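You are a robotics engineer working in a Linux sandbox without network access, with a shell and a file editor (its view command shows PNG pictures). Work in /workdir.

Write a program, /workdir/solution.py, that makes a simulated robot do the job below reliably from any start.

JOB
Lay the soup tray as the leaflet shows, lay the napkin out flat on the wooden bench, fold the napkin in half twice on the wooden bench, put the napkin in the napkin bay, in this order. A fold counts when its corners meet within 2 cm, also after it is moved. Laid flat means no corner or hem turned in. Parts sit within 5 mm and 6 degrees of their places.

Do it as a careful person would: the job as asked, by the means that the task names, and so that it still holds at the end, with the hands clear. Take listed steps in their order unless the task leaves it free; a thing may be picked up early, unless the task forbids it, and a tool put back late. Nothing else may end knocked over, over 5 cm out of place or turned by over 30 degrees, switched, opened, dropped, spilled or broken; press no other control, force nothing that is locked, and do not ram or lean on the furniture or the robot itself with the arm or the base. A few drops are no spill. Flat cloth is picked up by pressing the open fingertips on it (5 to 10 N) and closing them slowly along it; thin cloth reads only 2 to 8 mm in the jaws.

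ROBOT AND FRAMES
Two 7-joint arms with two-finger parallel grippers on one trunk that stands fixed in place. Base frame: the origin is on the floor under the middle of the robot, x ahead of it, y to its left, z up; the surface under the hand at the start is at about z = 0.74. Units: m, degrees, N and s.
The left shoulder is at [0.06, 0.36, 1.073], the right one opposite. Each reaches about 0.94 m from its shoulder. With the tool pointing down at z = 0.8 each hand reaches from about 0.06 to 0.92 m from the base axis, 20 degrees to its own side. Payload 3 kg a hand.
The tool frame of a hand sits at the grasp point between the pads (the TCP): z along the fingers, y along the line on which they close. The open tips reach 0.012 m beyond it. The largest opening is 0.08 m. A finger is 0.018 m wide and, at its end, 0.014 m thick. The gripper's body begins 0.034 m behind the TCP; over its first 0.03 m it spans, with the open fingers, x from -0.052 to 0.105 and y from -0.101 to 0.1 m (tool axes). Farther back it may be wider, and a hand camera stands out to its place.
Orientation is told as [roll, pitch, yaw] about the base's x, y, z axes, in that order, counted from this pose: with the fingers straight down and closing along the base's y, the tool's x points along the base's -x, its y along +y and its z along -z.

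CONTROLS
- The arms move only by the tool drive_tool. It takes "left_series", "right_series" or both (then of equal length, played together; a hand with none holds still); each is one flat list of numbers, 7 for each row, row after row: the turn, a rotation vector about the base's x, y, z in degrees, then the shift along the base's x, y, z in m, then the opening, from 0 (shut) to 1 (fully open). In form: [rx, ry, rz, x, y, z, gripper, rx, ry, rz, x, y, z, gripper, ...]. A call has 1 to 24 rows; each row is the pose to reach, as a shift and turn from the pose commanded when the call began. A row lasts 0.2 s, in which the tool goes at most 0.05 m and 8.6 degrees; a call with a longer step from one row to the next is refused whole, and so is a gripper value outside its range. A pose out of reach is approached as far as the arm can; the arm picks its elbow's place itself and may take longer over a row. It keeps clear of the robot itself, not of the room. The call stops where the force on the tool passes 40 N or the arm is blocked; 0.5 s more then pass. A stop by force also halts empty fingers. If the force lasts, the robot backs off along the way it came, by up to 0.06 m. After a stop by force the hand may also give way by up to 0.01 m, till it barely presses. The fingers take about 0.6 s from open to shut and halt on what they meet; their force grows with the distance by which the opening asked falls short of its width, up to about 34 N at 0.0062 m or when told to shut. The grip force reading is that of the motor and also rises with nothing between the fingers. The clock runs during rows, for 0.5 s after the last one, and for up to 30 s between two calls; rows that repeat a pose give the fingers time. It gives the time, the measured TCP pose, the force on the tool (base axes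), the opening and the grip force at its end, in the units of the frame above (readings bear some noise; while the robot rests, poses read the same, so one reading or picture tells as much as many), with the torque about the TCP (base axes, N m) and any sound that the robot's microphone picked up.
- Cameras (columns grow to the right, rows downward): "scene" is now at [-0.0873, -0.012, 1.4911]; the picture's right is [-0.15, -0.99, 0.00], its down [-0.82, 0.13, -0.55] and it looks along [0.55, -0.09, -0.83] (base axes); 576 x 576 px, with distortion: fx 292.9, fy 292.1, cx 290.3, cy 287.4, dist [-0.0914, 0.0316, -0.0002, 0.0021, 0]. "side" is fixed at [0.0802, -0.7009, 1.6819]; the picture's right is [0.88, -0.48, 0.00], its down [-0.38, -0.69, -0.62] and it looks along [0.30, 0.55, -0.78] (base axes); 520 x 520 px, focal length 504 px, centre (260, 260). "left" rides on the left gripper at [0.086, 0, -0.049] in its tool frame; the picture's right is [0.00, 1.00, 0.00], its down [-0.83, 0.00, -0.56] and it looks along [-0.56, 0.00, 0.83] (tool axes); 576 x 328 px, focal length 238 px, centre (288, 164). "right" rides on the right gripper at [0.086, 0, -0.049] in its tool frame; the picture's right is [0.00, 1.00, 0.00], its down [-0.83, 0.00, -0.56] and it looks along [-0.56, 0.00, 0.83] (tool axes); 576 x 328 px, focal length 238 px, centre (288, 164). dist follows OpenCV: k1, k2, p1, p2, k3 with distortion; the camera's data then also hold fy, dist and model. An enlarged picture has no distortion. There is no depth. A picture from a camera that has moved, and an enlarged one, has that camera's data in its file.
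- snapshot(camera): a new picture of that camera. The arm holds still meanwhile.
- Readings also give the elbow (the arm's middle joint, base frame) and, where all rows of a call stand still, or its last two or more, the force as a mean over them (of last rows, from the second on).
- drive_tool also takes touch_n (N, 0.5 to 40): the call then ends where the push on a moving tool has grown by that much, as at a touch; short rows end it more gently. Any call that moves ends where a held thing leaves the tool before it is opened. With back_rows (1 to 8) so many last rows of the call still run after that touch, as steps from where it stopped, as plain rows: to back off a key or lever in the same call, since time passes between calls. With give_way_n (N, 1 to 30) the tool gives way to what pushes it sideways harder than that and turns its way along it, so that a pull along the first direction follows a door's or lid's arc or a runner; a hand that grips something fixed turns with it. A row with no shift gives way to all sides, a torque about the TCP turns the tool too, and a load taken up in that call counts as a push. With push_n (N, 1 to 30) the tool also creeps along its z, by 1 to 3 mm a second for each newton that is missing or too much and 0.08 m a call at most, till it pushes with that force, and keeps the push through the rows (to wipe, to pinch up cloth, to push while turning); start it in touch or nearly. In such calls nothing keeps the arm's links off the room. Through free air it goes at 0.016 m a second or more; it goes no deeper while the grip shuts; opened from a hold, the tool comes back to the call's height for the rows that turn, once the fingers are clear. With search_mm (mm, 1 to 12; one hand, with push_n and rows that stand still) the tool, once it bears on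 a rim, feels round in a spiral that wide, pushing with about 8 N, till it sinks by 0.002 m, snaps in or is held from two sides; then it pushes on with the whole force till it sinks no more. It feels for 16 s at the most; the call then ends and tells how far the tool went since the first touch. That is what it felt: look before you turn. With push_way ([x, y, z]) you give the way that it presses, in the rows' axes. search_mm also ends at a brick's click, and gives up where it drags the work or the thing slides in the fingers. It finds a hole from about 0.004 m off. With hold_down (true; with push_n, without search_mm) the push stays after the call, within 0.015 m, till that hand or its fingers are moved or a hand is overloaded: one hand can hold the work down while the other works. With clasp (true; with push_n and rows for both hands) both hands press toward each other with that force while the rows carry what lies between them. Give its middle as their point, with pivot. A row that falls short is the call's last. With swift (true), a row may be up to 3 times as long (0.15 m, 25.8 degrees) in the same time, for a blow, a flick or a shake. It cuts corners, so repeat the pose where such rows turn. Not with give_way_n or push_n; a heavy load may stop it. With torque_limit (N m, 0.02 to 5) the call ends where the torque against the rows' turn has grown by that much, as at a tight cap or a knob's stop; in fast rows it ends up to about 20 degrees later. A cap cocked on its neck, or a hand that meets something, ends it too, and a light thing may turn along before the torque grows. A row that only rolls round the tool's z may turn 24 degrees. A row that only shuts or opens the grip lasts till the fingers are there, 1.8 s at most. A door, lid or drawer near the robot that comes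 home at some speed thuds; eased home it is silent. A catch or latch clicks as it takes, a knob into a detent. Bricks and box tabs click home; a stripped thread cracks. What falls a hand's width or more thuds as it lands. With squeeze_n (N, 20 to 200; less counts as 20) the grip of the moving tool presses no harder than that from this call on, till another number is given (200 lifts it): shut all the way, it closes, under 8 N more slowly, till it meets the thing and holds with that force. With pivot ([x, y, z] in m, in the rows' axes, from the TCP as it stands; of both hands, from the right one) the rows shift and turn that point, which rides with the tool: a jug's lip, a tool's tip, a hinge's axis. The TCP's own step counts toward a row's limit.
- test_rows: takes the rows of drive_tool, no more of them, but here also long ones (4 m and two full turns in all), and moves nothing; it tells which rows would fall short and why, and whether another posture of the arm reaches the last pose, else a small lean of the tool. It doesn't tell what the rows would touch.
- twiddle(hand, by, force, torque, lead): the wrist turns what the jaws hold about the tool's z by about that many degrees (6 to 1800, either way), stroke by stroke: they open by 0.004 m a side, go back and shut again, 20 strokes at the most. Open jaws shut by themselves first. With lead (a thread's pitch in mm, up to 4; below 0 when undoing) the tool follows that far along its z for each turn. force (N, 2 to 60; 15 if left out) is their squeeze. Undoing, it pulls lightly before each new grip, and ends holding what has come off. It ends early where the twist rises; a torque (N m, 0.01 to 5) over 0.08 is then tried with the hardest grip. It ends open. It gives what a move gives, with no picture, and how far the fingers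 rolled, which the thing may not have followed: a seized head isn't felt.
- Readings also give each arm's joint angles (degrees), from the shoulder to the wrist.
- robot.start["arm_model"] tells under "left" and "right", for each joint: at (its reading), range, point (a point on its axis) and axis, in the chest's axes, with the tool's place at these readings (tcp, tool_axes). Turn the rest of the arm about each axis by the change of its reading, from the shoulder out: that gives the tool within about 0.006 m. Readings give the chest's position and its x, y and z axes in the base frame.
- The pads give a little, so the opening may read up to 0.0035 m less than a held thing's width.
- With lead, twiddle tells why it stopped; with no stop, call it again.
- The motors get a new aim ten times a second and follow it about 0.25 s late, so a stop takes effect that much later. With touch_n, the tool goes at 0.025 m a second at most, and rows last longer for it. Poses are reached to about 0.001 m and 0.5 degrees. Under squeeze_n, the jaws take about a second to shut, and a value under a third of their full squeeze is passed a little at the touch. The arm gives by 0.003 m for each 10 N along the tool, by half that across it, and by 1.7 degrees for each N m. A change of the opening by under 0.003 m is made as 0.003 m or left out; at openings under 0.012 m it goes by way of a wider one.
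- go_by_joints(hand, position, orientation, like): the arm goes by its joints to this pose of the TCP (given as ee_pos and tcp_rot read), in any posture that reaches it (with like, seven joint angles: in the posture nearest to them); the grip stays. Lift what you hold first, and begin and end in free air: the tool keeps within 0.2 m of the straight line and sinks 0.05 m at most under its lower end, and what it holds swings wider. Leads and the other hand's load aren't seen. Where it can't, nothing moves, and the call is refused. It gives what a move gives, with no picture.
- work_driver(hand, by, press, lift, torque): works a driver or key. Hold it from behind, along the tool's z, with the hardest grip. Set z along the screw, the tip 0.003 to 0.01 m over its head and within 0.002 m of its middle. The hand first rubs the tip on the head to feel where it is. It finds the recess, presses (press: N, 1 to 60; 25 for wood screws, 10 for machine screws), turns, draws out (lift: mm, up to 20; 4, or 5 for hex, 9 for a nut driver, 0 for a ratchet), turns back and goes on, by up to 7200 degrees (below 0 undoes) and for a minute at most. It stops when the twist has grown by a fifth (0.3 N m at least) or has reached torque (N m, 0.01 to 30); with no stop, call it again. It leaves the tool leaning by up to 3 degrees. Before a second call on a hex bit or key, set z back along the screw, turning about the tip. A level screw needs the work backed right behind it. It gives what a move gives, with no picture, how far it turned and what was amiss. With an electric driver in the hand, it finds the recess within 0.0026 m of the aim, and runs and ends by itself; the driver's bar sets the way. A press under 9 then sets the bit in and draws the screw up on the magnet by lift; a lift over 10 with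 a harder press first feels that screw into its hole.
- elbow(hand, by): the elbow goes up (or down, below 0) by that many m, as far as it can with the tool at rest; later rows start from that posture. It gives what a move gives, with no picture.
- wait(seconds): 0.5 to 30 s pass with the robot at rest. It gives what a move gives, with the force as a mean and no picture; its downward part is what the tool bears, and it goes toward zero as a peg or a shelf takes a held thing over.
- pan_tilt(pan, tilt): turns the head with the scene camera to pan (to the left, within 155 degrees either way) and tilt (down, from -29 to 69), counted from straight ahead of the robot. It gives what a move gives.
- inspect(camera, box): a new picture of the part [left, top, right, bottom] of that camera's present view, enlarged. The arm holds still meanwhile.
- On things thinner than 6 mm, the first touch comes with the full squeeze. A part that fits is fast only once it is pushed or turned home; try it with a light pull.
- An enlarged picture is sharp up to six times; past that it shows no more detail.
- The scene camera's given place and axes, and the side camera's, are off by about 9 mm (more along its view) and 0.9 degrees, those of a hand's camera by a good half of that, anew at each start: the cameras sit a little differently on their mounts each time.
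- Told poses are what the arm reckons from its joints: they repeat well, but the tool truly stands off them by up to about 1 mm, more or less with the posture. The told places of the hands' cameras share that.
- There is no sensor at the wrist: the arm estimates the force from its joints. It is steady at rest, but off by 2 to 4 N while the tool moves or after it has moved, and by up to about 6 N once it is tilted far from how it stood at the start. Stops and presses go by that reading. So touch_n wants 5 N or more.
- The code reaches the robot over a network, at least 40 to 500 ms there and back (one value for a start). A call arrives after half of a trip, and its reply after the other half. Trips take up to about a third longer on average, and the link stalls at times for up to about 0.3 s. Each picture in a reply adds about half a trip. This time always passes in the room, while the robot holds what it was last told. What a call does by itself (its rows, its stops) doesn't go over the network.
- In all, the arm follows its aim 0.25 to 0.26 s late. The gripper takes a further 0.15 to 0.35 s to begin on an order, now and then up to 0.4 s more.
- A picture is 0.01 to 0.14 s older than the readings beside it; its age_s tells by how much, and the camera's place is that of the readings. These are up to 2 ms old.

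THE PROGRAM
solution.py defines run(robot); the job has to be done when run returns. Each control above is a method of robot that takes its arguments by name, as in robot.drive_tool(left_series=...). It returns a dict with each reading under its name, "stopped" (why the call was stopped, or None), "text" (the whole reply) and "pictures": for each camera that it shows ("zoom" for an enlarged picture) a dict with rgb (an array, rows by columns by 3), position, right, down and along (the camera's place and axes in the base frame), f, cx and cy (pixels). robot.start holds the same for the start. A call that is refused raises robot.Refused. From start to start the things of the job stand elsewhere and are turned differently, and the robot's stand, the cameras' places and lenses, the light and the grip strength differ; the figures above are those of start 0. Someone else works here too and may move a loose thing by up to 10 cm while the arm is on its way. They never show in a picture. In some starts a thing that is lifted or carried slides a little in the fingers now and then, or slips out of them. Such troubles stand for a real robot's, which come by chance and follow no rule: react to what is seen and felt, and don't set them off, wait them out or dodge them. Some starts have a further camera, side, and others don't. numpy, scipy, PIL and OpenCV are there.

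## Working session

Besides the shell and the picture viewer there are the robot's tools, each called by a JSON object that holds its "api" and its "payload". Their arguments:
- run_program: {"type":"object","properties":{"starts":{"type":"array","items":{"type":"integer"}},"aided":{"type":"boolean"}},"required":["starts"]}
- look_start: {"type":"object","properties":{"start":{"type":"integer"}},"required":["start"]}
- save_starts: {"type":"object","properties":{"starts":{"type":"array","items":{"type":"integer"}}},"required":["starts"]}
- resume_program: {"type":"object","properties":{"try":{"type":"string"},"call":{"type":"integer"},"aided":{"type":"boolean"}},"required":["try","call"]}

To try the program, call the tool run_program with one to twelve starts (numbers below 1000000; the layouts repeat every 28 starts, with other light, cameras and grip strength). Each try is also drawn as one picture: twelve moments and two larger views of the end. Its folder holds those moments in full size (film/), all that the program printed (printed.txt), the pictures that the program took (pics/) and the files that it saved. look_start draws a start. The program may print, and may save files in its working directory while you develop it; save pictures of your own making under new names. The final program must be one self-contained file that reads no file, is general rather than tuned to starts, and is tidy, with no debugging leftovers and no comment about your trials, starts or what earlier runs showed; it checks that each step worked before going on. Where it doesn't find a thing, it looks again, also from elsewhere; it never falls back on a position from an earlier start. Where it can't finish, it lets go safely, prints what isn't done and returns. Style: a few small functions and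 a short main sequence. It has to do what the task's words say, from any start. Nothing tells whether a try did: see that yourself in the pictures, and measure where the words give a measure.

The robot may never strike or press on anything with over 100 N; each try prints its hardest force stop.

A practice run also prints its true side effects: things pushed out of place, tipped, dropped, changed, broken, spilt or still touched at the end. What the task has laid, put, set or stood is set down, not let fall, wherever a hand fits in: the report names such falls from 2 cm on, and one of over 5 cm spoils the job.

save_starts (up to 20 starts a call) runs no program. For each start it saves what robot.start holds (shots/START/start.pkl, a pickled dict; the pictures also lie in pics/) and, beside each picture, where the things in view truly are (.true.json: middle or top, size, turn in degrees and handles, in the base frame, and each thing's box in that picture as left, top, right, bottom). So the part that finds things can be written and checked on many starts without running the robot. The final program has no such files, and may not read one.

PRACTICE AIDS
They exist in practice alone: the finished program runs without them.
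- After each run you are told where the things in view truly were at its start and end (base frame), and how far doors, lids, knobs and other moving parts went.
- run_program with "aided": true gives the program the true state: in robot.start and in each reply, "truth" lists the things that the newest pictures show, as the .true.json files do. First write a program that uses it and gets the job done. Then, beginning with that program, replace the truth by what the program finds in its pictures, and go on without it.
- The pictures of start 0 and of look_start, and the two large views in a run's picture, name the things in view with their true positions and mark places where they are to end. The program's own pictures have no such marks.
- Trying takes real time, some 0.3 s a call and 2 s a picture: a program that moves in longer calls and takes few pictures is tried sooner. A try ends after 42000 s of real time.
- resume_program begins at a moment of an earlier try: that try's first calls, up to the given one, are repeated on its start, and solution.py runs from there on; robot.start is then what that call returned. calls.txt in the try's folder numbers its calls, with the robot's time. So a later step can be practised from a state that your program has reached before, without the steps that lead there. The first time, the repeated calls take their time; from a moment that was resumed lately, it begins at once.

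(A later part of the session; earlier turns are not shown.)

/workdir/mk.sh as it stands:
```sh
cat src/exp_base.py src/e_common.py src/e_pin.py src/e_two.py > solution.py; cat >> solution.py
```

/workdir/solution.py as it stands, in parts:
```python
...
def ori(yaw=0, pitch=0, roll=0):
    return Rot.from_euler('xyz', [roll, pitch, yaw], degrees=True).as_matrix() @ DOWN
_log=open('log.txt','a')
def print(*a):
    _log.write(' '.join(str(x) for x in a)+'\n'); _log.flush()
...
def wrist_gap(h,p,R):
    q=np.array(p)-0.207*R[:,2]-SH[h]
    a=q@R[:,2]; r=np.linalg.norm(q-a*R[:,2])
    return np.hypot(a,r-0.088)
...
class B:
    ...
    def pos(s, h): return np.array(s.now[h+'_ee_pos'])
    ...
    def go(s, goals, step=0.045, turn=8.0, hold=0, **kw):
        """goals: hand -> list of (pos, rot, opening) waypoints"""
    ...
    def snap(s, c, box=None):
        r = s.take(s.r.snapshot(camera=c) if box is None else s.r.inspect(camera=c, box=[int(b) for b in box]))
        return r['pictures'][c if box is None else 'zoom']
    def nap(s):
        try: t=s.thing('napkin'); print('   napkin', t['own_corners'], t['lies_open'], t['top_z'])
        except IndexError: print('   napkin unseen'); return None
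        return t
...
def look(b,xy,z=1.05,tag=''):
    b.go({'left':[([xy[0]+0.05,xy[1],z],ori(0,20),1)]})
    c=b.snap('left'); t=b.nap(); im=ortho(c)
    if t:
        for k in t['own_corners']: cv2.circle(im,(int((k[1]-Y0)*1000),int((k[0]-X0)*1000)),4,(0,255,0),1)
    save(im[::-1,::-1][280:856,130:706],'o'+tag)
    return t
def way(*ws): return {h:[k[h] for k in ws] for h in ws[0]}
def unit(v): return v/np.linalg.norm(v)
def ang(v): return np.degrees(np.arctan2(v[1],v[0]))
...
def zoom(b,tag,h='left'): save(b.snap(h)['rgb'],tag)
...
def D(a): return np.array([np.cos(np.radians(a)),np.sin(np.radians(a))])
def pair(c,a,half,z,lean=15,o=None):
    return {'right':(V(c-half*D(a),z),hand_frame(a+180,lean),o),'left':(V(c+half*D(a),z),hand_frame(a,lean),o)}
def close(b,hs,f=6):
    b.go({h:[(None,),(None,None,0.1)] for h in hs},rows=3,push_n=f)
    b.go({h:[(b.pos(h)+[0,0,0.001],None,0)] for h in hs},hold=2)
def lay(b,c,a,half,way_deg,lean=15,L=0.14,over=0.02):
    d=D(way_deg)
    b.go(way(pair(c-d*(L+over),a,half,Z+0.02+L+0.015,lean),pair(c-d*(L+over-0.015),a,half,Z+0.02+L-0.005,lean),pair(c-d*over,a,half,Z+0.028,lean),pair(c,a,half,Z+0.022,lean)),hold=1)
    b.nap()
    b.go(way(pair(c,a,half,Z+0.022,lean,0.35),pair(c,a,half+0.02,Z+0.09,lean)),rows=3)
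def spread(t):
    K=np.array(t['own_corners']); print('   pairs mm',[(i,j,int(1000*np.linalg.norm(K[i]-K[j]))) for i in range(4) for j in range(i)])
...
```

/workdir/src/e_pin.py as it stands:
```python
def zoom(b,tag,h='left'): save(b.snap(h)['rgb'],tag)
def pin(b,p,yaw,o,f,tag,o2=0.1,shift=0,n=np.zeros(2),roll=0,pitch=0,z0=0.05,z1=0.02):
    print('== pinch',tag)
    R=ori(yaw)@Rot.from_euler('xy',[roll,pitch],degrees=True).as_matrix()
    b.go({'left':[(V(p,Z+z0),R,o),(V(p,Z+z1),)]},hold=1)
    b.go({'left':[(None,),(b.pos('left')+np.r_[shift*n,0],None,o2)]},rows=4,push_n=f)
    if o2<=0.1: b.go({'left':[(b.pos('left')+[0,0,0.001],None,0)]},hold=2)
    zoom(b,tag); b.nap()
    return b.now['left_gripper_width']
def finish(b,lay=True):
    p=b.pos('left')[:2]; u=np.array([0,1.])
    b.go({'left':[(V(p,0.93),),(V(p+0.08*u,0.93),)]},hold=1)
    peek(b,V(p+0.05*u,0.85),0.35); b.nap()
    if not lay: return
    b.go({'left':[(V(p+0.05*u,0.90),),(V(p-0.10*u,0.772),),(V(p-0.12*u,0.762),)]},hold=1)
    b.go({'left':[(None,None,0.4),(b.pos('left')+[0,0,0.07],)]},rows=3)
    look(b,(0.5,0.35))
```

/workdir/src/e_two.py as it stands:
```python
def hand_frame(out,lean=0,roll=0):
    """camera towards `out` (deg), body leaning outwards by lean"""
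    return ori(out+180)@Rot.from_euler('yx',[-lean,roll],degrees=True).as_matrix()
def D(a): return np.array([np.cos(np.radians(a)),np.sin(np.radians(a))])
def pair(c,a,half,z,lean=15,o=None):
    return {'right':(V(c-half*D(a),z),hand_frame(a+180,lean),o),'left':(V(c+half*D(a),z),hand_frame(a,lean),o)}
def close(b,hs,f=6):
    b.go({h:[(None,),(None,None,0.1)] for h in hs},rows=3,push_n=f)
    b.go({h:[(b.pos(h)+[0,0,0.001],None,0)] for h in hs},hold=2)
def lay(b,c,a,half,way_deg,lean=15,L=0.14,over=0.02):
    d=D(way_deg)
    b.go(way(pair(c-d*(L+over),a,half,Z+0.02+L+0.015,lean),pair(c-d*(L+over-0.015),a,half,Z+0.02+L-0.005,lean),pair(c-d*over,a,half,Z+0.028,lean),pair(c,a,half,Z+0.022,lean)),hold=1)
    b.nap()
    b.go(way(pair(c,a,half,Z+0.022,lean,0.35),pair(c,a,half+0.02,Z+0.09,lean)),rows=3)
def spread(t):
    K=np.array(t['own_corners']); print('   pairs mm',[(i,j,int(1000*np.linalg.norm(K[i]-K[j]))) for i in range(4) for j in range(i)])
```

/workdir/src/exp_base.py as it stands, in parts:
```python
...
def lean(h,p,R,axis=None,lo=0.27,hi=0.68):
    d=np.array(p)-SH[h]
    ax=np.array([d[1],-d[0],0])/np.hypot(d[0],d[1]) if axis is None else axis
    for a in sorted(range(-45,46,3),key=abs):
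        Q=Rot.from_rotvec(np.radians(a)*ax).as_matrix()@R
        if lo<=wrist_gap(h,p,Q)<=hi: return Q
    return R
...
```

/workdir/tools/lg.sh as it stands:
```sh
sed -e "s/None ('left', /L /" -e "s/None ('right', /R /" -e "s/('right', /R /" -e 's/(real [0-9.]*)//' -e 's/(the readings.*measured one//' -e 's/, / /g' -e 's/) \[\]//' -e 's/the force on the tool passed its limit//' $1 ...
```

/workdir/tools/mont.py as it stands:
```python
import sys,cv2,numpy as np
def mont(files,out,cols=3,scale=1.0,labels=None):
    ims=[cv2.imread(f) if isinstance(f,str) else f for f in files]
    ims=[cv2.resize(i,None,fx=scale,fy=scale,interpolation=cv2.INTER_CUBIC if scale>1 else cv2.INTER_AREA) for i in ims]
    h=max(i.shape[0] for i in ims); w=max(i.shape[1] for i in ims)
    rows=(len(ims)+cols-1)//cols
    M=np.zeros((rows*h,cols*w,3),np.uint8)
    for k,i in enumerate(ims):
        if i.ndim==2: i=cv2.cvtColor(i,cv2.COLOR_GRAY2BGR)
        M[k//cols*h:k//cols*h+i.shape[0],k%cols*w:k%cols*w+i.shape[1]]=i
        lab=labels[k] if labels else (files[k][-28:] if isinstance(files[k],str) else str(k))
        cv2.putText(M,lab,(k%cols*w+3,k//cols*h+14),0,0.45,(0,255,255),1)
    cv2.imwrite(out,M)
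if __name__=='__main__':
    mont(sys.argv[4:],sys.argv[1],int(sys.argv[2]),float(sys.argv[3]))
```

View /workdir/view/a.png

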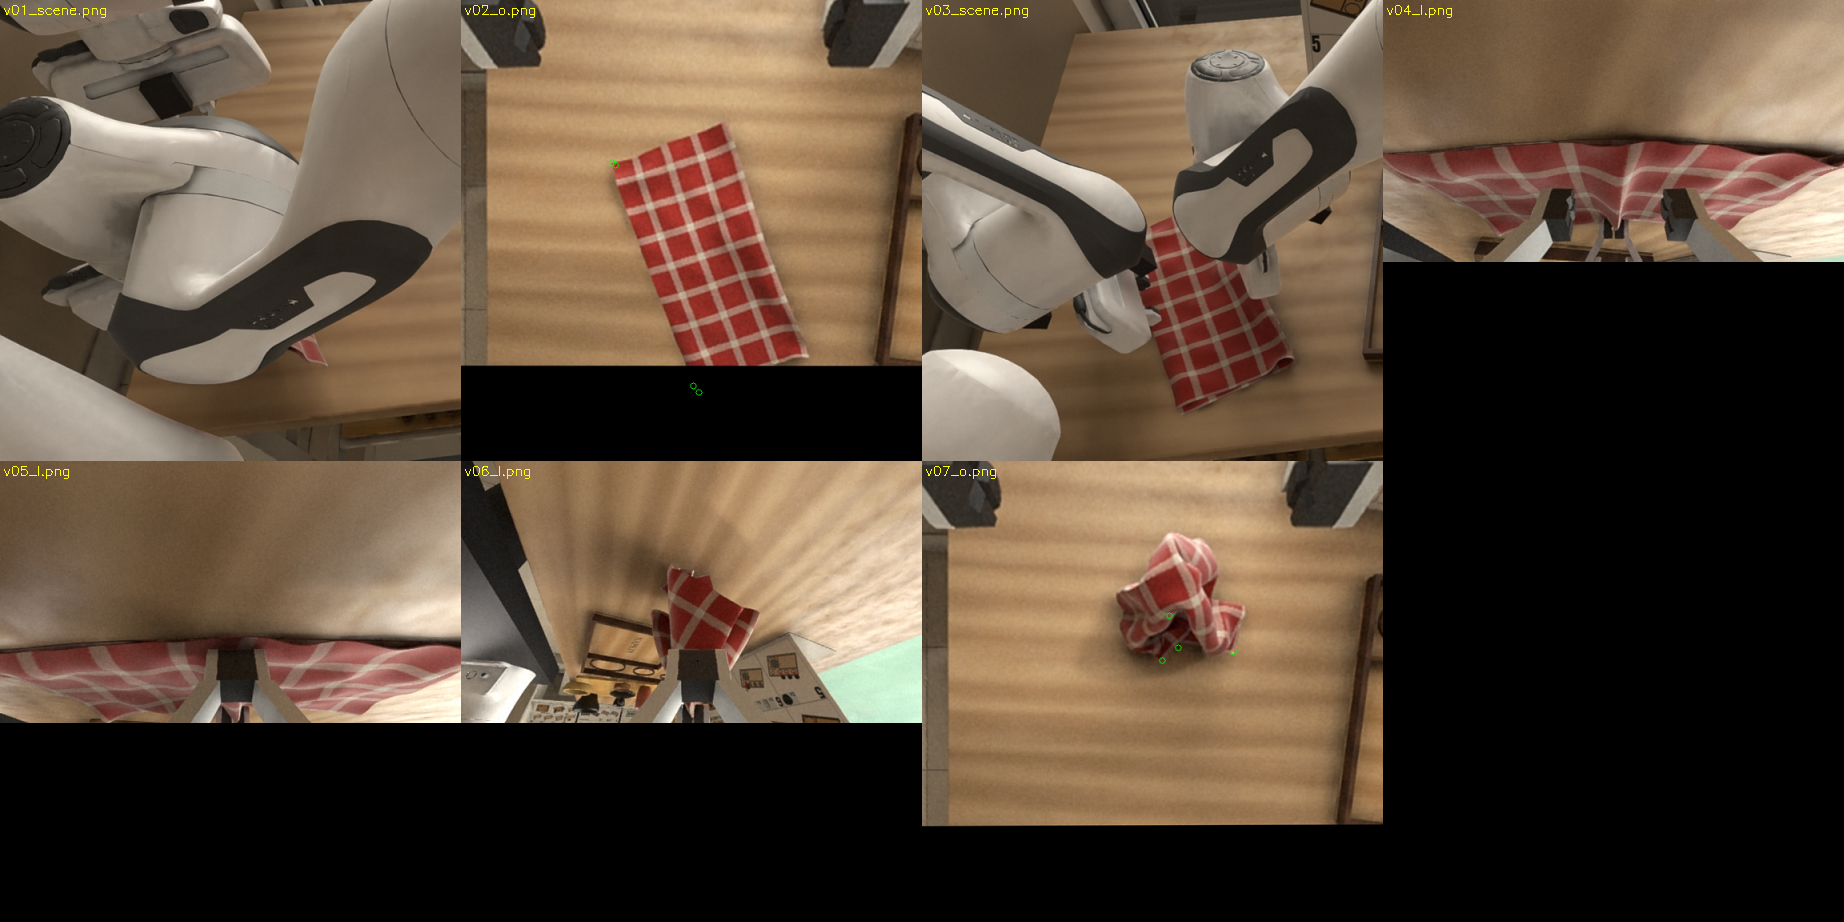

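```bash
cd /workdir; grep -n "116\.\|111\." runs/016_start6/calls.txt; python3 - <<'E'
exec(open('/workdir/solution.py').read().replace("open('log.txt','a')","open('/tmp/log.txt','a')"))
from builtins import print
print(wrist_gap('right',[0.5817,0.2881,0.916],ori(109.9,-15.1)), wrist_gap('right',[0.5616,0.2658,0.7763],ori(89)))
for c in [(0.35,0.275),(0.37,0.28),(0.40,0.28),(0.52,0.33),(0.54,0.30),(0.55,0.28)]:
  for z in (0.762,0.915):
    p=pair(np.array(c),110,0.064,z); print(c,z,[round(wrist_gap(h,p[h][0],p[h][1]),3) for h in p])
E
bash mk.sh <<'E'
def run(robot):
    b=B(robot); b.snap('left'); t=b.nap()
    K=np.array(t['own_corners'])[:,:2]
    e=K.mean(0); u=unit(K[2]+K[3]-K[0]-K[1]); a=ang(u)+90
    c=e-0.076*D(a); half=0.06
    b.go(pair(c,a,half+0.05,0.90,o=0.6))
    b.go(way(pair(c,a,half,Z+0.06),pair(c,a,half,Z+0.022)),hold=1)
    zoom(b,'r','right')
    close(b,('right','left')); b.nap(); zoom(b,'l'); zoom(b,'r','right')
    b.go(pair(c,a,half,0.93),hold=1); b.nap(); zoom(b,'l')
    lay(b,np.array([0.39,0.25]),a,half,a+90)
    b.go({'right':[([0.35,0.0,1.0],ori(60))],'left':[(b.pos('left')+[0,0.05,0.1],)]})
    t=look(b,(0.45,0.33)); spread(t)
E
```

```text
49:49 111.6 s drive_tool
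50:50 116.4 s drive_tool
51:51 116.4 s snapshot
0.7187071008001407 0.7196274276758633
(0.35, 0.275) 0.762 [np.float64(0.547), np.float64(0.2)]
(0.35, 0.275) 0.915 [np.float64(0.534), np.float64(0.167)]
(0.37, 0.28) 0.762 [np.float64(0.562), np.float64(0.217)]
(0.37, 0.28) 0.915 [np.float64(0.549), np.float64(0.187)]
(0.4, 0.28) 0.762 [np.float64(0.578), np.float64(0.243)]
(0.4, 0.28) 0.915 [np.float64(0.566), np.float64(0.217)]
(0.52, 0.33) 0.762 [np.float64(0.689), np.float64(0.358)]
(0.52, 0.33) 0.915 [np.float64(0.679), np.float64(0.342)]
(0.54, 0.3) 0.762 [np.float64(0.68), np.float64(0.373)]
(0.54, 0.3) 0.915 [np.float64(0.67), np.float64(0.357)]
(0.55, 0.28) 0.762 [np.float64(0.673), np.float64(0.381)]
(0.55, 0.28) 0.915 [np.float64(0.663), np.float64(0.365)]
```

```bash
cd /workdir; sed -i 's/lay(b,np.array(\[0.39,0.25\]),a,half,a+90)/lay(b,np.array([0.55,0.29]),a,half,a-90)/; s/look(b,(0.45,0.33))/look(b,(0.47,0.29))/' solution.py; tail -4 solution.py; python3 -c "
import pickle
s=pickle.load(open('shots/0/start.pkl','rb'))
import pprint; pprint.pprint(s['arm_model'],width=200,compact=True)"
```

```text
    b.go(pair(c,a,half,0.93),hold=1); b.nap(); zoom(b,'l')
    lay(b,np.array([0.55,0.29]),a,half,a-90)
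    b.go({'right':[([0.35,0.0,1.0],ori(60))],'left':[(b.pos('left')+[0,0.05,0.1],)]})
    t=look(b,(0.47,0.29)); spread(t)
{'left': {'at': [16.99, -9.05, 5.96, 136.94, 1.23, 52.18, 22.16],
          'axis': [[0.0, 0.0, -1.0], [0.2922, 0.9564, 0.0], [0.1504, -0.046, -0.9876], [0.3887, 0.9212, 0.0163], [-0.7305, 0.2974, 0.6148], [0.3766, 0.9264, -0.0006], [0.0021, -0.0002, 1.0]],
          'point': [[0.06, 0.36, 0.0], [0.06, 0.36, 0.0], [0.0125, 0.3745, 0.3121], [0.0875, 0.3426, 0.325], [0.4143, 0.2078, 0.154], [0.4143, 0.2078, 0.154], [0.4956, 0.1746, 0.0468]],
          'range': [[-164.0, 164.0], [-99.0, 99.0], [-164.0, 164.0], [6.0, 174.0], [-164.0, 164.0], [-33.0, 179.0], [-209.0, 119.0]],
          'slides': [False, False, False, False, False, False, False],
          'tcp': [0.4954, 0.1747, -0.0532],
          'tool_axes': [[-1.0, -0.0006, 0.0021], [-0.0006, 1.0, 0.0002], [-0.0021, 0.0002, -1.0]]},
 'right': {'at': [8.76, -0.03, 4.58, 116.95, -0.02, 63.09, 13.39],
           'axis': [[0.0, 0.0, 1.0], [-0.1523, 0.9883, 0.0], [-0.0006, -0.0001, 1.0], [-0.2306, 0.973, 0.0], [0.8677, 0.2056, -0.4526], [-0.2308, 0.973, -0.0004], [0.0001, -0.0003, -1.0]],
           'point': [[0.06, -0.36, 0.0], [0.06, -0.36, 0.0], [0.0598, -0.36, 0.316], [0.1401, -0.341, 0.3161], [0.5096, -0.2534, 0.2158], [0.5096, -0.2534, 0.2158], [0.5952, -0.2332, 0.1088]],
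           'range': [[-164.0, 164.0], [-99.0, 99.0], [-164.0, 164.0], [6.0, 174.0], [-164.0, 164.0], [-33.0, 179.0], [-209.0, 119.0]],
           'slides': [False, False, False, False, False, False, False],
           'tcp': [0.5953, -0.2332, 0.0088],
           'tool_axes': [[-1.0, 0.0009, -0.0001], [0.0009, 1.0, -0.0003], [0.0001, -0.0003, -1.0]]}}
```

{"api": "resume_program", "payload": {"try": "016_start6", "call": 50, "aided": true}}

```text
start 6: the program ran to its end; ended at 142 s after 15 calls; force stops 0; side effects: none; picture: runs/017_start6/film.png
truly, at the start (base frame, m): soup tray middle [0.454, -0.077, 0.751], turned -97.0 degrees; straw bowl stand middle [0.269, -0.413, 0.762], turned -96.0 degrees; clay soup bowl middle [0.304, -0.546, 0.781], turned -171.0 degrees; soup bowl lid middle [0.432, -0.456, 0.771], turned -88.0 degrees; sauce dish middle [0.563, -0.413, 0.767], turned -88.0 degrees; sauce dish middle [0.541, -0.547, 0.767], turned -50.0 degrees; sauce dish middle [0.429, -0.552, 0.767], turned -81.0 degrees; cork coaster middle [0.42, -0.352, 0.757], turned -88.0 degrees; red clay tumbler middle [0.504, -0.349, 0.786], turned -88.0 degrees; salt shaker middle [0.664, -0.412, 0.769], turned 148.0 degrees; napkin middle [0.834, 0.411, 0.758], its own corners [[0.805, 0.379, 0.741], [0.777, 0.456, 0.78], [0.783, 0.482, 0.741], [0.909, 0.354, 0.741]], 26% lying open; wooden bench top [0.63, -0.1, 0.74], turned -90.0 degrees; napkin bay top [0.414, -0.01, 0.746], turned -97.0 degrees; tray leaflet middle [0.785, -0.052, 0.873], turned -101.0 degrees; table ware board middle [0.429, -0.438, 0.745], turned -88.0 degrees
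truly, at the end (base frame, m): soup tray middle [0.454, -0.077, 0.751], turned -97.0 degrees; straw bowl stand middle [0.269, -0.413, 0.762], turned -96.0 degrees; clay soup bowl middle [0.304, -0.546, 0.781], turned -171.0 degrees; soup bowl lid middle [0.432, -0.456, 0.771], turned -88.0 degrees; sauce dish middle [0.563, -0.413, 0.767], turned -88.0 degrees; sauce dish middle [0.541, -0.547, 0.767], turned -50.0 degrees; sauce dish middle [0.429, -0.552, 0.767], turned -81.0 degrees; cork coaster middle [0.42, -0.352, 0.757], turned -88.0 degrees; red clay tumbler middle [0.504, -0.349, 0.786], turned -88.0 degrees; salt shaker middle [0.664, -0.412, 0.769], turned 148.0 degrees; napkin middle [0.488, 0.241, 0.754], its own corners [[0.405, 0.212, 0.741], [0.431, 0.313, 0.742], [0.418, 0.349, 0.741], [0.5, 0.197, 0.741]], 31% lying open; wooden bench top [0.63, -0.1, 0.74], turned -90.0 degrees; napkin bay top [0.414, -0.01, 0.746], turned -97.0 degrees
```

```bash
cd /workdir; cd runs/017_start6; bash ../../tools/lg.sh log.txt 190; python3 ../../tools/mont.py ../../view/a.png 3 1 v*.png
```

```text
   napkin [[0.279 0.322 0.741] [0.288 0.329 0.741] [0.567 0.43 0.744] [0.564 0.426 0.741]] 0.5 0.761
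go 119.2  R [0.4879 0.2022 0.8995] [0.3 -14.9 110.2] [-1.6 -1.1 -1.7] 0.048 0.2) ('left' [0.4132 0.4087 0.8995] [0.1 -14.8 -69.9] [-0.7 0.2 -1.1] 0.0482 0.0
go 121.3  R [0.4717 0.2486 0.7626] [-0.2 -15.1 109.8] [-1.6 -1.1 -1.8] 0.048 0.0) ('left' [0.4303 0.362 0.7624] [-0.2 -15.2 -69.8] [-0.5 0.2 -0.2] 0.0482 0.1
go 126.1  R [0.4706 0.2521 0.7556] [-0.4 -15.2 110.1] [-2.0 -0.5 3.6] 0.0079 0.1) ('left' [0.4321 0.3594 0.7558] [0.4 -15.0 -70.3] [-1.6 1.0 11.1] 0.0079 0.0
go 127.3  R [0.4706 0.2522 0.7555] [-0.3 -14.9 110.1] [-2.8 0.1 3.9] 0.002 14.3) ('left' [0.4319 0.3595 0.756] [0.0 -15.1 -70.2] [0.1 0.4 4.2] 0.0022 13.3
   napkin [[0.289 0.314 0.741] [0.304 0.33 0.741] [0.555 0.425 0.745] [0.563 0.418 0.741]] 0.47 0.76
go 129.7  R [0.4695 0.2491 0.9287] [-0.2 -14.9 110.1] [-4.1 1.8 -1.4] 0.002 13.6) ('left' [0.4292 0.361 0.9281] [0.0 -15.3 -70.0] [0.8 -3.8 -1.0] 0.0022 12.7
   napkin [[0.42 0.233 0.741] [0.421 0.371 0.786] [0.427 0.394 0.792] [0.503 0.214 0.741]] 0.16 0.933
go 133.3  R [0.5709 0.2344 0.7623] [0.3 -15.2 110.0] [-3.6 0.4 -0.6] 0.002 13.8) ('left' [0.5299 0.3457 0.7627] [0.1 -14.8 -69.8] [-0.5 -3.5 -1.0] 0.002 22.8
   napkin [[0.407 0.21 0.741] [0.435 0.306 0.742] [0.419 0.343 0.741] [0.5 0.197 0.74]] 0.3 0.791
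go 135.8  R [0.5783 0.2139 0.8278] [-0.2 -15.1 109.8] [-2.1 -2.4 -1.7] 0.0277 0.1) ('left' [0.522 0.3661 0.8297] [-0.2 -14.8 -70.3] [-0.2 0.3 -1.5] 0.0279 0.1
go 138.8  R [0.3496 -0.001 1.0001] [0.3 0.2 60.0] [-1.8 -1.2 -0.9] 0.0277 0.1) ('left' [0.5221 0.4167 0.9286] [-0.2 -14.9 -70.3] [-1.5 -0.9 -1.0] 0.0279 0.1
go 141.5  L [0.52 0.2904 1.0501] [0.3 19.8 0.4] [0.3 0.5 -1.8] 0.0801 0.0
   napkin [[0.405 0.212 0.741] [0.431 0.313 0.742] [0.418 0.349 0.741] [0.5 0.197 0.741]] 0.31 0.785
   pairs mm [(1 0 104) (2 0 137) (2 1 38) (3 0 96) (3 1 134) (3 2 172)]
```

View /workdir/view/a.png

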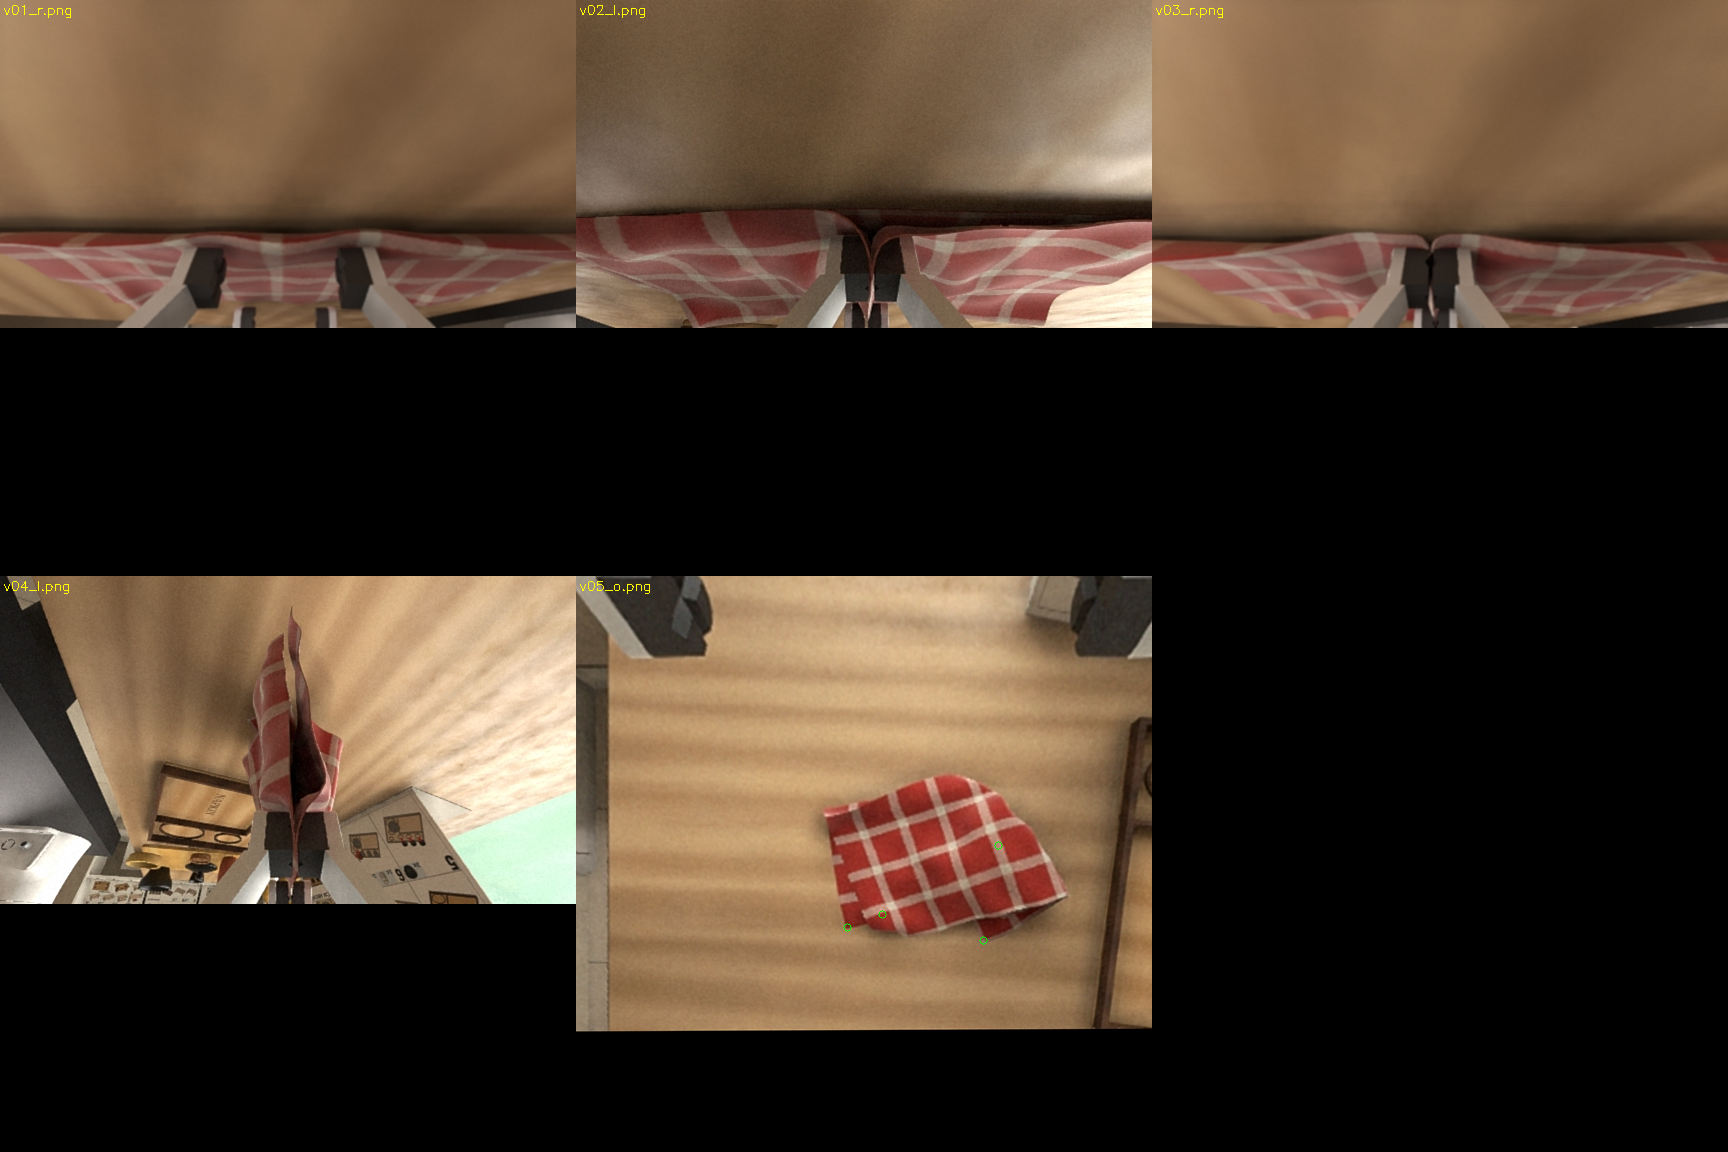

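```bash
cd /workdir; bash mk.sh <<'E'
def run(robot):
    b=B(robot); b.snap('left'); t=b.nap()
    K=np.array(t['own_corners'])[:,:2]
    R=(K[0]+K[1])/2; L=(K[2]+K[3])/2; a=ang(L-R); c=(L+R)/2+0.006*D(a+90); half=0.12
    b.go(pair(c,a,half+0.02,0.93,o=0.45))
    b.go(way(pair(c,a,half,Z+0.06),pair(c,a,half,Z+0.021)),hold=1)
    close(b,('left','right')); b.nap()
    s=np.array([0.49,0.24]); m=s+0.16*D(110)
    b.go(way(pair(c,a,half,0.93),pair((c+m)/2,55,half,0.93),pair(m,20,half,0.93)))
    lay(b,s,20,half,-70)
    b.go({'right':[([0.35,0.0,1.0],ori(60))],'left':[(b.pos('left')+[0,0.05,0.1],)]})
    t=look(b,(0.42,0.33)); spread(t)
    K=np.array(t['own_corners'])[:,:2]
    e=(K[0]+K[3])/2; a=ang(K[3]-K[0])+90; half=0.069
    e=e+D(a-90)*((K.mean(0)-e)@D(a-90))
    print('exposure',(K[0]-K[1])@D(a),(K[3]-K[2])@D(a))
    c=e-(0.0064+half)*D(a)
    b.go(pair(c,a,half+0.05,0.90,o=0.55))
    b.go(way(pair(c,a,half,Z+0.06),pair(c,a,half,Z+0.022)),hold=1)
    zoom(b,'l'); zoom(b,'r','right')
    close(b,('right','left')); b.nap(); zoom(b,'l'); zoom(b,'r','right')
    half-=0.003
    b.go(pair(c,a,half,0.93),hold=1); b.nap(); zoom(b,'l')
    lay(b,np.array([0.55,0.29]),a,half,a-90)
    b.go({'right':[([0.35,0.0,1.0],ori(60))],'left':[(b.pos('left')+[0,0.05,0.1],)]})
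    t=look(b,(0.47,0.29)); spread(t)
E
```

```text
(no output)
```

{"api": "resume_program", "payload": {"try": "007_start6", "call": 38, "aided": true}}

```text
start 6: the program ran to its end; ended at 141 s after 26 calls; force stops 0; side effects: none; picture: runs/018_start6/film.png
truly, at the start (base frame, m): soup tray middle [0.454, -0.077, 0.751], turned -97.0 degrees; straw bowl stand middle [0.269, -0.413, 0.762], turned -96.0 degrees; clay soup bowl middle [0.304, -0.546, 0.781], turned -171.0 degrees; soup bowl lid middle [0.432, -0.456, 0.771], turned -88.0 degrees; sauce dish middle [0.563, -0.413, 0.767], turned -88.0 degrees; sauce dish middle [0.541, -0.547, 0.767], turned -50.0 degrees; sauce dish middle [0.429, -0.552, 0.767], turned -81.0 degrees; cork coaster middle [0.42, -0.352, 0.757], turned -88.0 degrees; red clay tumbler middle [0.504, -0.349, 0.786], turned -88.0 degrees; salt shaker middle [0.664, -0.412, 0.769], turned 148.0 degrees; napkin middle [0.834, 0.411, 0.758], its own corners [[0.805, 0.379, 0.741], [0.777, 0.456, 0.78], [0.783, 0.482, 0.741], [0.909, 0.354, 0.741]], 26% lying open; wooden bench top [0.63, -0.1, 0.74], turned -90.0 degrees; napkin bay top [0.414, -0.01, 0.746], turned -97.0 degrees; tray leaflet middle [0.785, -0.052, 0.873], turned -101.0 degrees; table ware board middle [0.429, -0.438, 0.745], turned -88.0 degrees
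truly, at the end (base frame, m): soup tray middle [0.454, -0.077, 0.751], turned -97.0 degrees; straw bowl stand middle [0.269, -0.413, 0.762], turned -96.0 degrees; clay soup bowl middle [0.304, -0.546, 0.781], turned -171.0 degrees; soup bowl lid middle [0.432, -0.456, 0.771], turned -88.0 degrees; sauce dish middle [0.563, -0.413, 0.767], turned -88.0 degrees; sauce dish middle [0.541, -0.547, 0.767], turned -50.0 degrees; sauce dish middle [0.429, -0.552, 0.767], turned -81.0 degrees; cork coaster middle [0.42, -0.352, 0.757], turned -88.0 degrees; red clay tumbler middle [0.504, -0.349, 0.786], turned -88.0 degrees; salt shaker middle [0.664, -0.412, 0.769], turned 148.0 degrees; napkin middle [0.473, 0.31, 0.751], its own corners [[0.315, 0.304, 0.741], [0.407, 0.348, 0.741], [0.38, 0.328, 0.742], [0.596, 0.411, 0.745]], 31% lying open; wooden bench top [0.63, -0.1, 0.74], turned -90.0 degrees; napkin bay top [0.414, -0.01, 0.746], turned -97.0 degrees
```

```bash
cd /workdir; cd runs/018_start6; bash ../../tools/lg.sh log.txt 190 | tail -22; python3 ../../tools/mont.py ../../view/a.png 3 1 v*.png
```

```text
go 109.9  R [0.3776 0.1992 0.7618] [0.2 -14.7 19.9] [1.6 0.2 0.3] 0.0018 16.1) ('left' [0.6028 0.2796 0.7616] [0.0 -14.7 -159.5] [-3.2 0.4 -1.0] 0.002 17.2
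   napkin [[0.303 0.294 0.741] [0.317 0.32 0.742] [0.608 0.404 0.744] [0.585 0.412 0.741]] 0.46 0.764
go 111.9  R [0.3574 0.1916 0.8296] [0.3 -14.8 19.7] [-1.7 -1.2 -0.1] 0.0277 0.0) ('left' [0.6223 0.2901 0.8305] [-0.2 -15.1 -160.3] [-1.5 0.9 -0.8] 0.0279 0.0
go 113.7  R [0.3497 0.0007 1.0001] [0.1 -0.2 60.3] [-2.1 -2.8 -0.3] 0.0277 0.1) ('left' [0.6225 0.3401 0.9307] [-0.1 -15.1 -160.3] [-0.9 -0.3 -0.9] 0.0279 0.0
go 118.5  L [0.4702 0.3298 1.0504] [0.1 20.1 0.3] [0.8 -0.3 -0.5] 0.0781 0.0
   napkin [[0.303 0.299 0.741] [0.319 0.328 0.743] [0.603 0.406 0.743] [0.582 0.413 0.741]] 0.49 0.765
   pairs mm [(1 0 33) (2 0 318) (2 1 294) (3 0 301) (3 1 276) (3 2 22)]
exposure -0.020793533832469405 0.01442308785220108
go 121.4  R [0.5258 0.1799 0.9002] [-0.2 -15.1 112.5] [-1.8 -1.8 -0.8] 0.0427 0.0) ('left' [0.4353 0.4001 0.9002] [0.5 -15.2 -68.4] [0.3 -1.0 0.4] 0.044 0.0
go 123.1  R [0.5074 0.2263 0.7623] [0.0 -15.1 111.8] [-1.1 -0.1 -0.4] 0.0427 0.1) ('left' [0.4547 0.3542 0.7607] [0.0 -15.0 -67.7] [-0.8 0.5 -0.2] 0.044 0.2
go 127.5  R [0.507 0.229 0.7539] [-0.1 -14.8 112.1] [-0.9 -1.2 5.7] 0.0077 0.0) ('left' [0.4557 0.3528 0.7559] [-0.2 -14.6 -67.4] [-1.4 0.3 5.4] 0.0073 0.0
go 128.6  R [0.5059 0.2288 0.7542] [-0.1 -14.7 112.0] [-1.6 -1.8 4.6] 0.0 6.0) ('left' [0.4559 0.3529 0.7559] [-0.1 -14.6 -67.4] [-1.0 0.5 6.0] 0.0022 17.1
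   napkin [[0.306 0.306 0.741] [0.34 0.351 0.743] [0.584 0.417 0.743] [0.576 0.416 0.741]] 0.47 0.768
go 130.8  R [0.5058 0.2288 0.929] [0.1 -15.1 112.0] [-1.0 -2.0 0.0] 0.0 6.4) ('left' [0.4559 0.3514 0.9286] [-0.4 -15.1 -67.9] [-0.6 -0.7 -1.6] 0.0022 17.4
   napkin [[0.306 0.306 0.741] [0.423 0.354 0.797] [0.408 0.361 0.772] [0.576 0.416 0.741]] 0.28 0.927
go 134.2  R [0.575 0.2289 0.7621] [0.2 -15.1 112.5] [-1.9 -2.2 -0.8] 0.0 5.8) ('left' [0.5249 0.3508 0.7621] [0.4 -15.1 -67.8] [-1.4 -0.2 -0.5] 0.0022 17.2
   napkin [[0.316 0.304 0.741] [0.409 0.348 0.742] [0.381 0.328 0.742] [0.596 0.41 0.744]] 0.3 0.796
go 136.1  R [0.5832 0.2105 0.8296] [-0.2 -15.0 112.2] [-2.3 -1.7 -0.7] 0.0279 0.0) ('left' [0.5169 0.3693 0.8297] [-0.1 -14.8 -67.7] [-0.5 0.3 -1.2] 0.0286 0.1
go 138.6  R [0.3494 0.0002 1.0001] [-0.3 -0.1 60.1] [-0.5 -2.3 -0.8] 0.0279 0.0) ('left' [0.5168 0.419 0.9303] [-0.1 -14.9 -67.7] [-1.1 0.0 -0.5] 0.0286 0.1
go 141.2  L [0.5202 0.2911 1.0498] [0.1 19.6 0.3] [-0.1 0.9 -1.8] 0.0801 0.0
   napkin [[0.315 0.304 0.741] [0.407 0.348 0.741] [0.38 0.328 0.742] [0.596 0.411 0.745]] 0.31 0.797
   pairs mm [(1 0 101) (2 0 69) (2 1 33) (3 0 300) (3 1 199) (3 2 231)]
```

View /workdir/view/a.png

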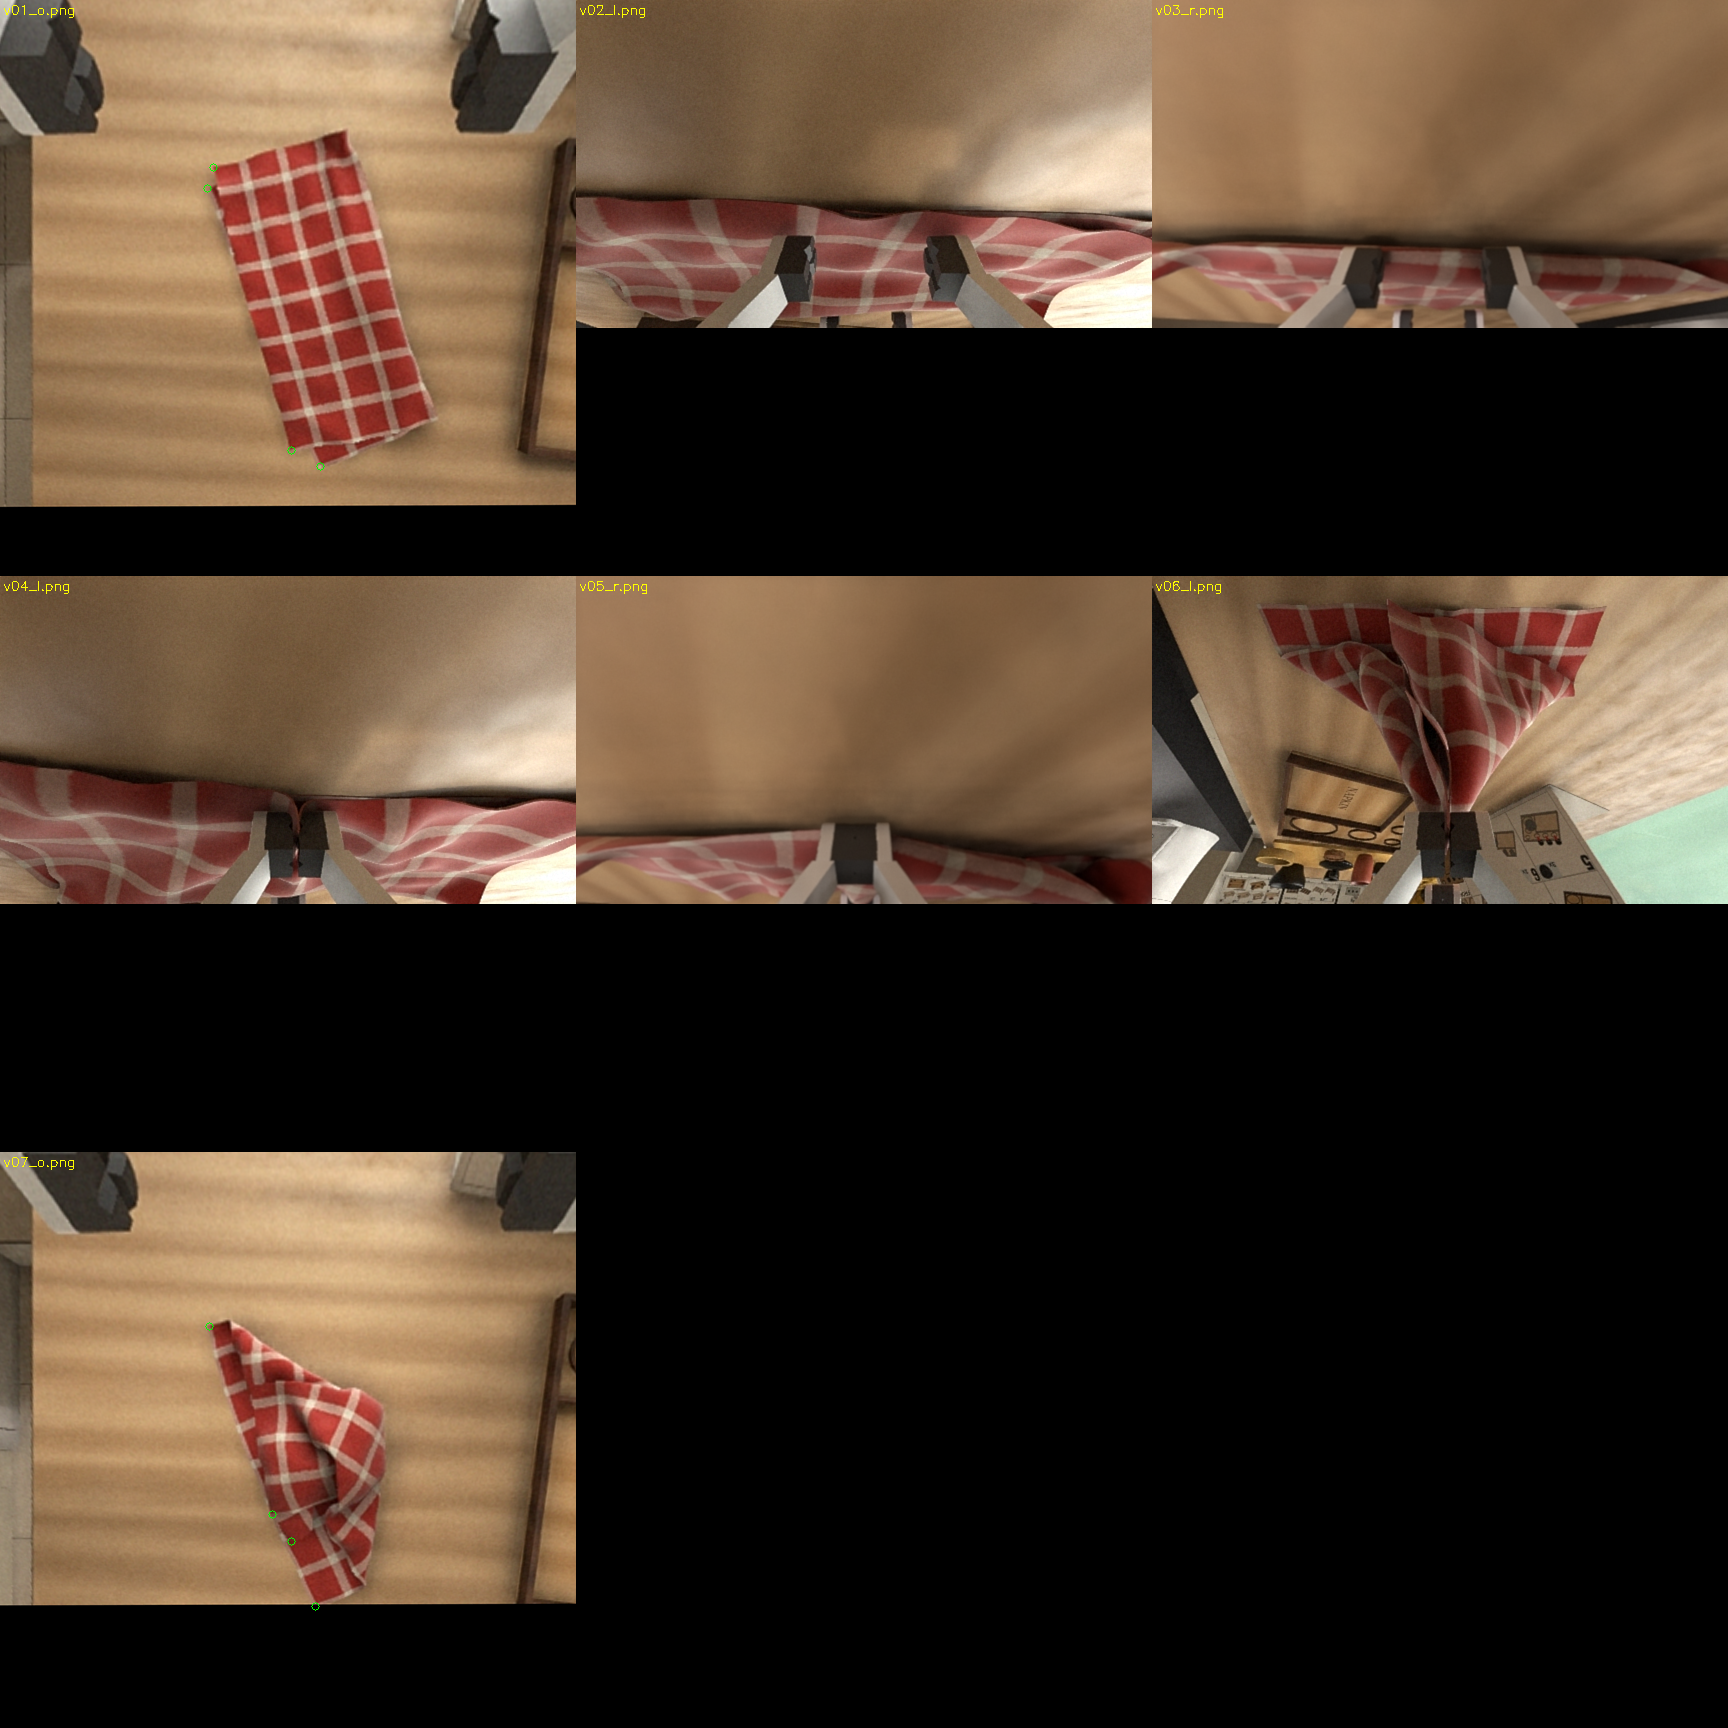

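```bash
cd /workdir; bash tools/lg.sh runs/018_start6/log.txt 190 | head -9
```

```text
   napkin [[0.602 0.231 0.741] [0.296 0.256 0.742] [0.305 0.535 0.741] [0.604 0.531 0.741]] 0.95 0.753
go 93.2  R [0.4427 0.2483 0.9301] [0.2 -15.1 89.1] [-1.2 -1.7 -2.1] 0.037 0.2) ('left' [0.4494 0.5289 0.9299] [0.3 -14.9 -91.5] [-1.1 -0.7 -1.7] 0.0359 0.0
go 95.5  R [0.4437 0.2684 0.7611] [-0.2 -14.9 89.1] [-0.9 -1.2 -1.0] 0.037 0.0) ('left' [0.4477 0.5086 0.7614] [-0.2 -15.2 -90.9] [-1.3 1.4 -1.0] 0.0359 0.1
go 102.7  L [0.4473 0.5061 0.7553] [0.1 -14.8 -90.8] [-1.5 1.6 6.8] 0.0075 0.2) R [0.4446 0.2725 0.7553] [-0.2 -15.1 89.1] [-0.8 -1.6 5.4] 0.0073 1.0
go 104.4  L [0.4477 0.5058 0.7554] [-0.1 -14.9 -91.1] [-1.5 0.7 5.2] 0.002 16.9) R [0.4447 0.2725 0.7553] [-0.2 -15.2 89.2] [-0.3 -1.3 3.8] 0.002 17.0
   napkin [[0.573 0.228 0.741] [0.315 0.253 0.742] [0.335 0.553 0.741] [0.582 0.531 0.741]] 0.84 0.76
go 107.8  R [0.3224 0.3476 0.9271] [-0.3 -15.2 19.8] [1.5 -1.5 -0.2] 0.0018 16.4) ('left' [0.5467 0.4304 0.9274] [-0.2 -15.4 -160.0] [-4.8 1.0 -0.1] 0.002 16.4
go 109.9  R [0.3776 0.1992 0.7618] [0.2 -14.7 19.9] [1.6 0.2 0.3] 0.0018 16.1) ('left' [0.6028 0.2796 0.7616] [0.0 -14.7 -159.5] [-3.2 0.4 -1.0] 0.002 17.2
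   napkin [[0.303 0.294 0.741] [0.317 0.32 0.742] [0.608 0.404 0.744] [0.585 0.412 0.741]] 0.46 0.764
```

```bash
cd /workdir; python3 tools/mont.py view/a.png 2 1.7 runs/013_start6/v02_centre.png runs/010_start6/v03_e10wide.png runs/018_start6/v06_l.png runs/017_start6/v02_l.png
```

```text
(no output)
```

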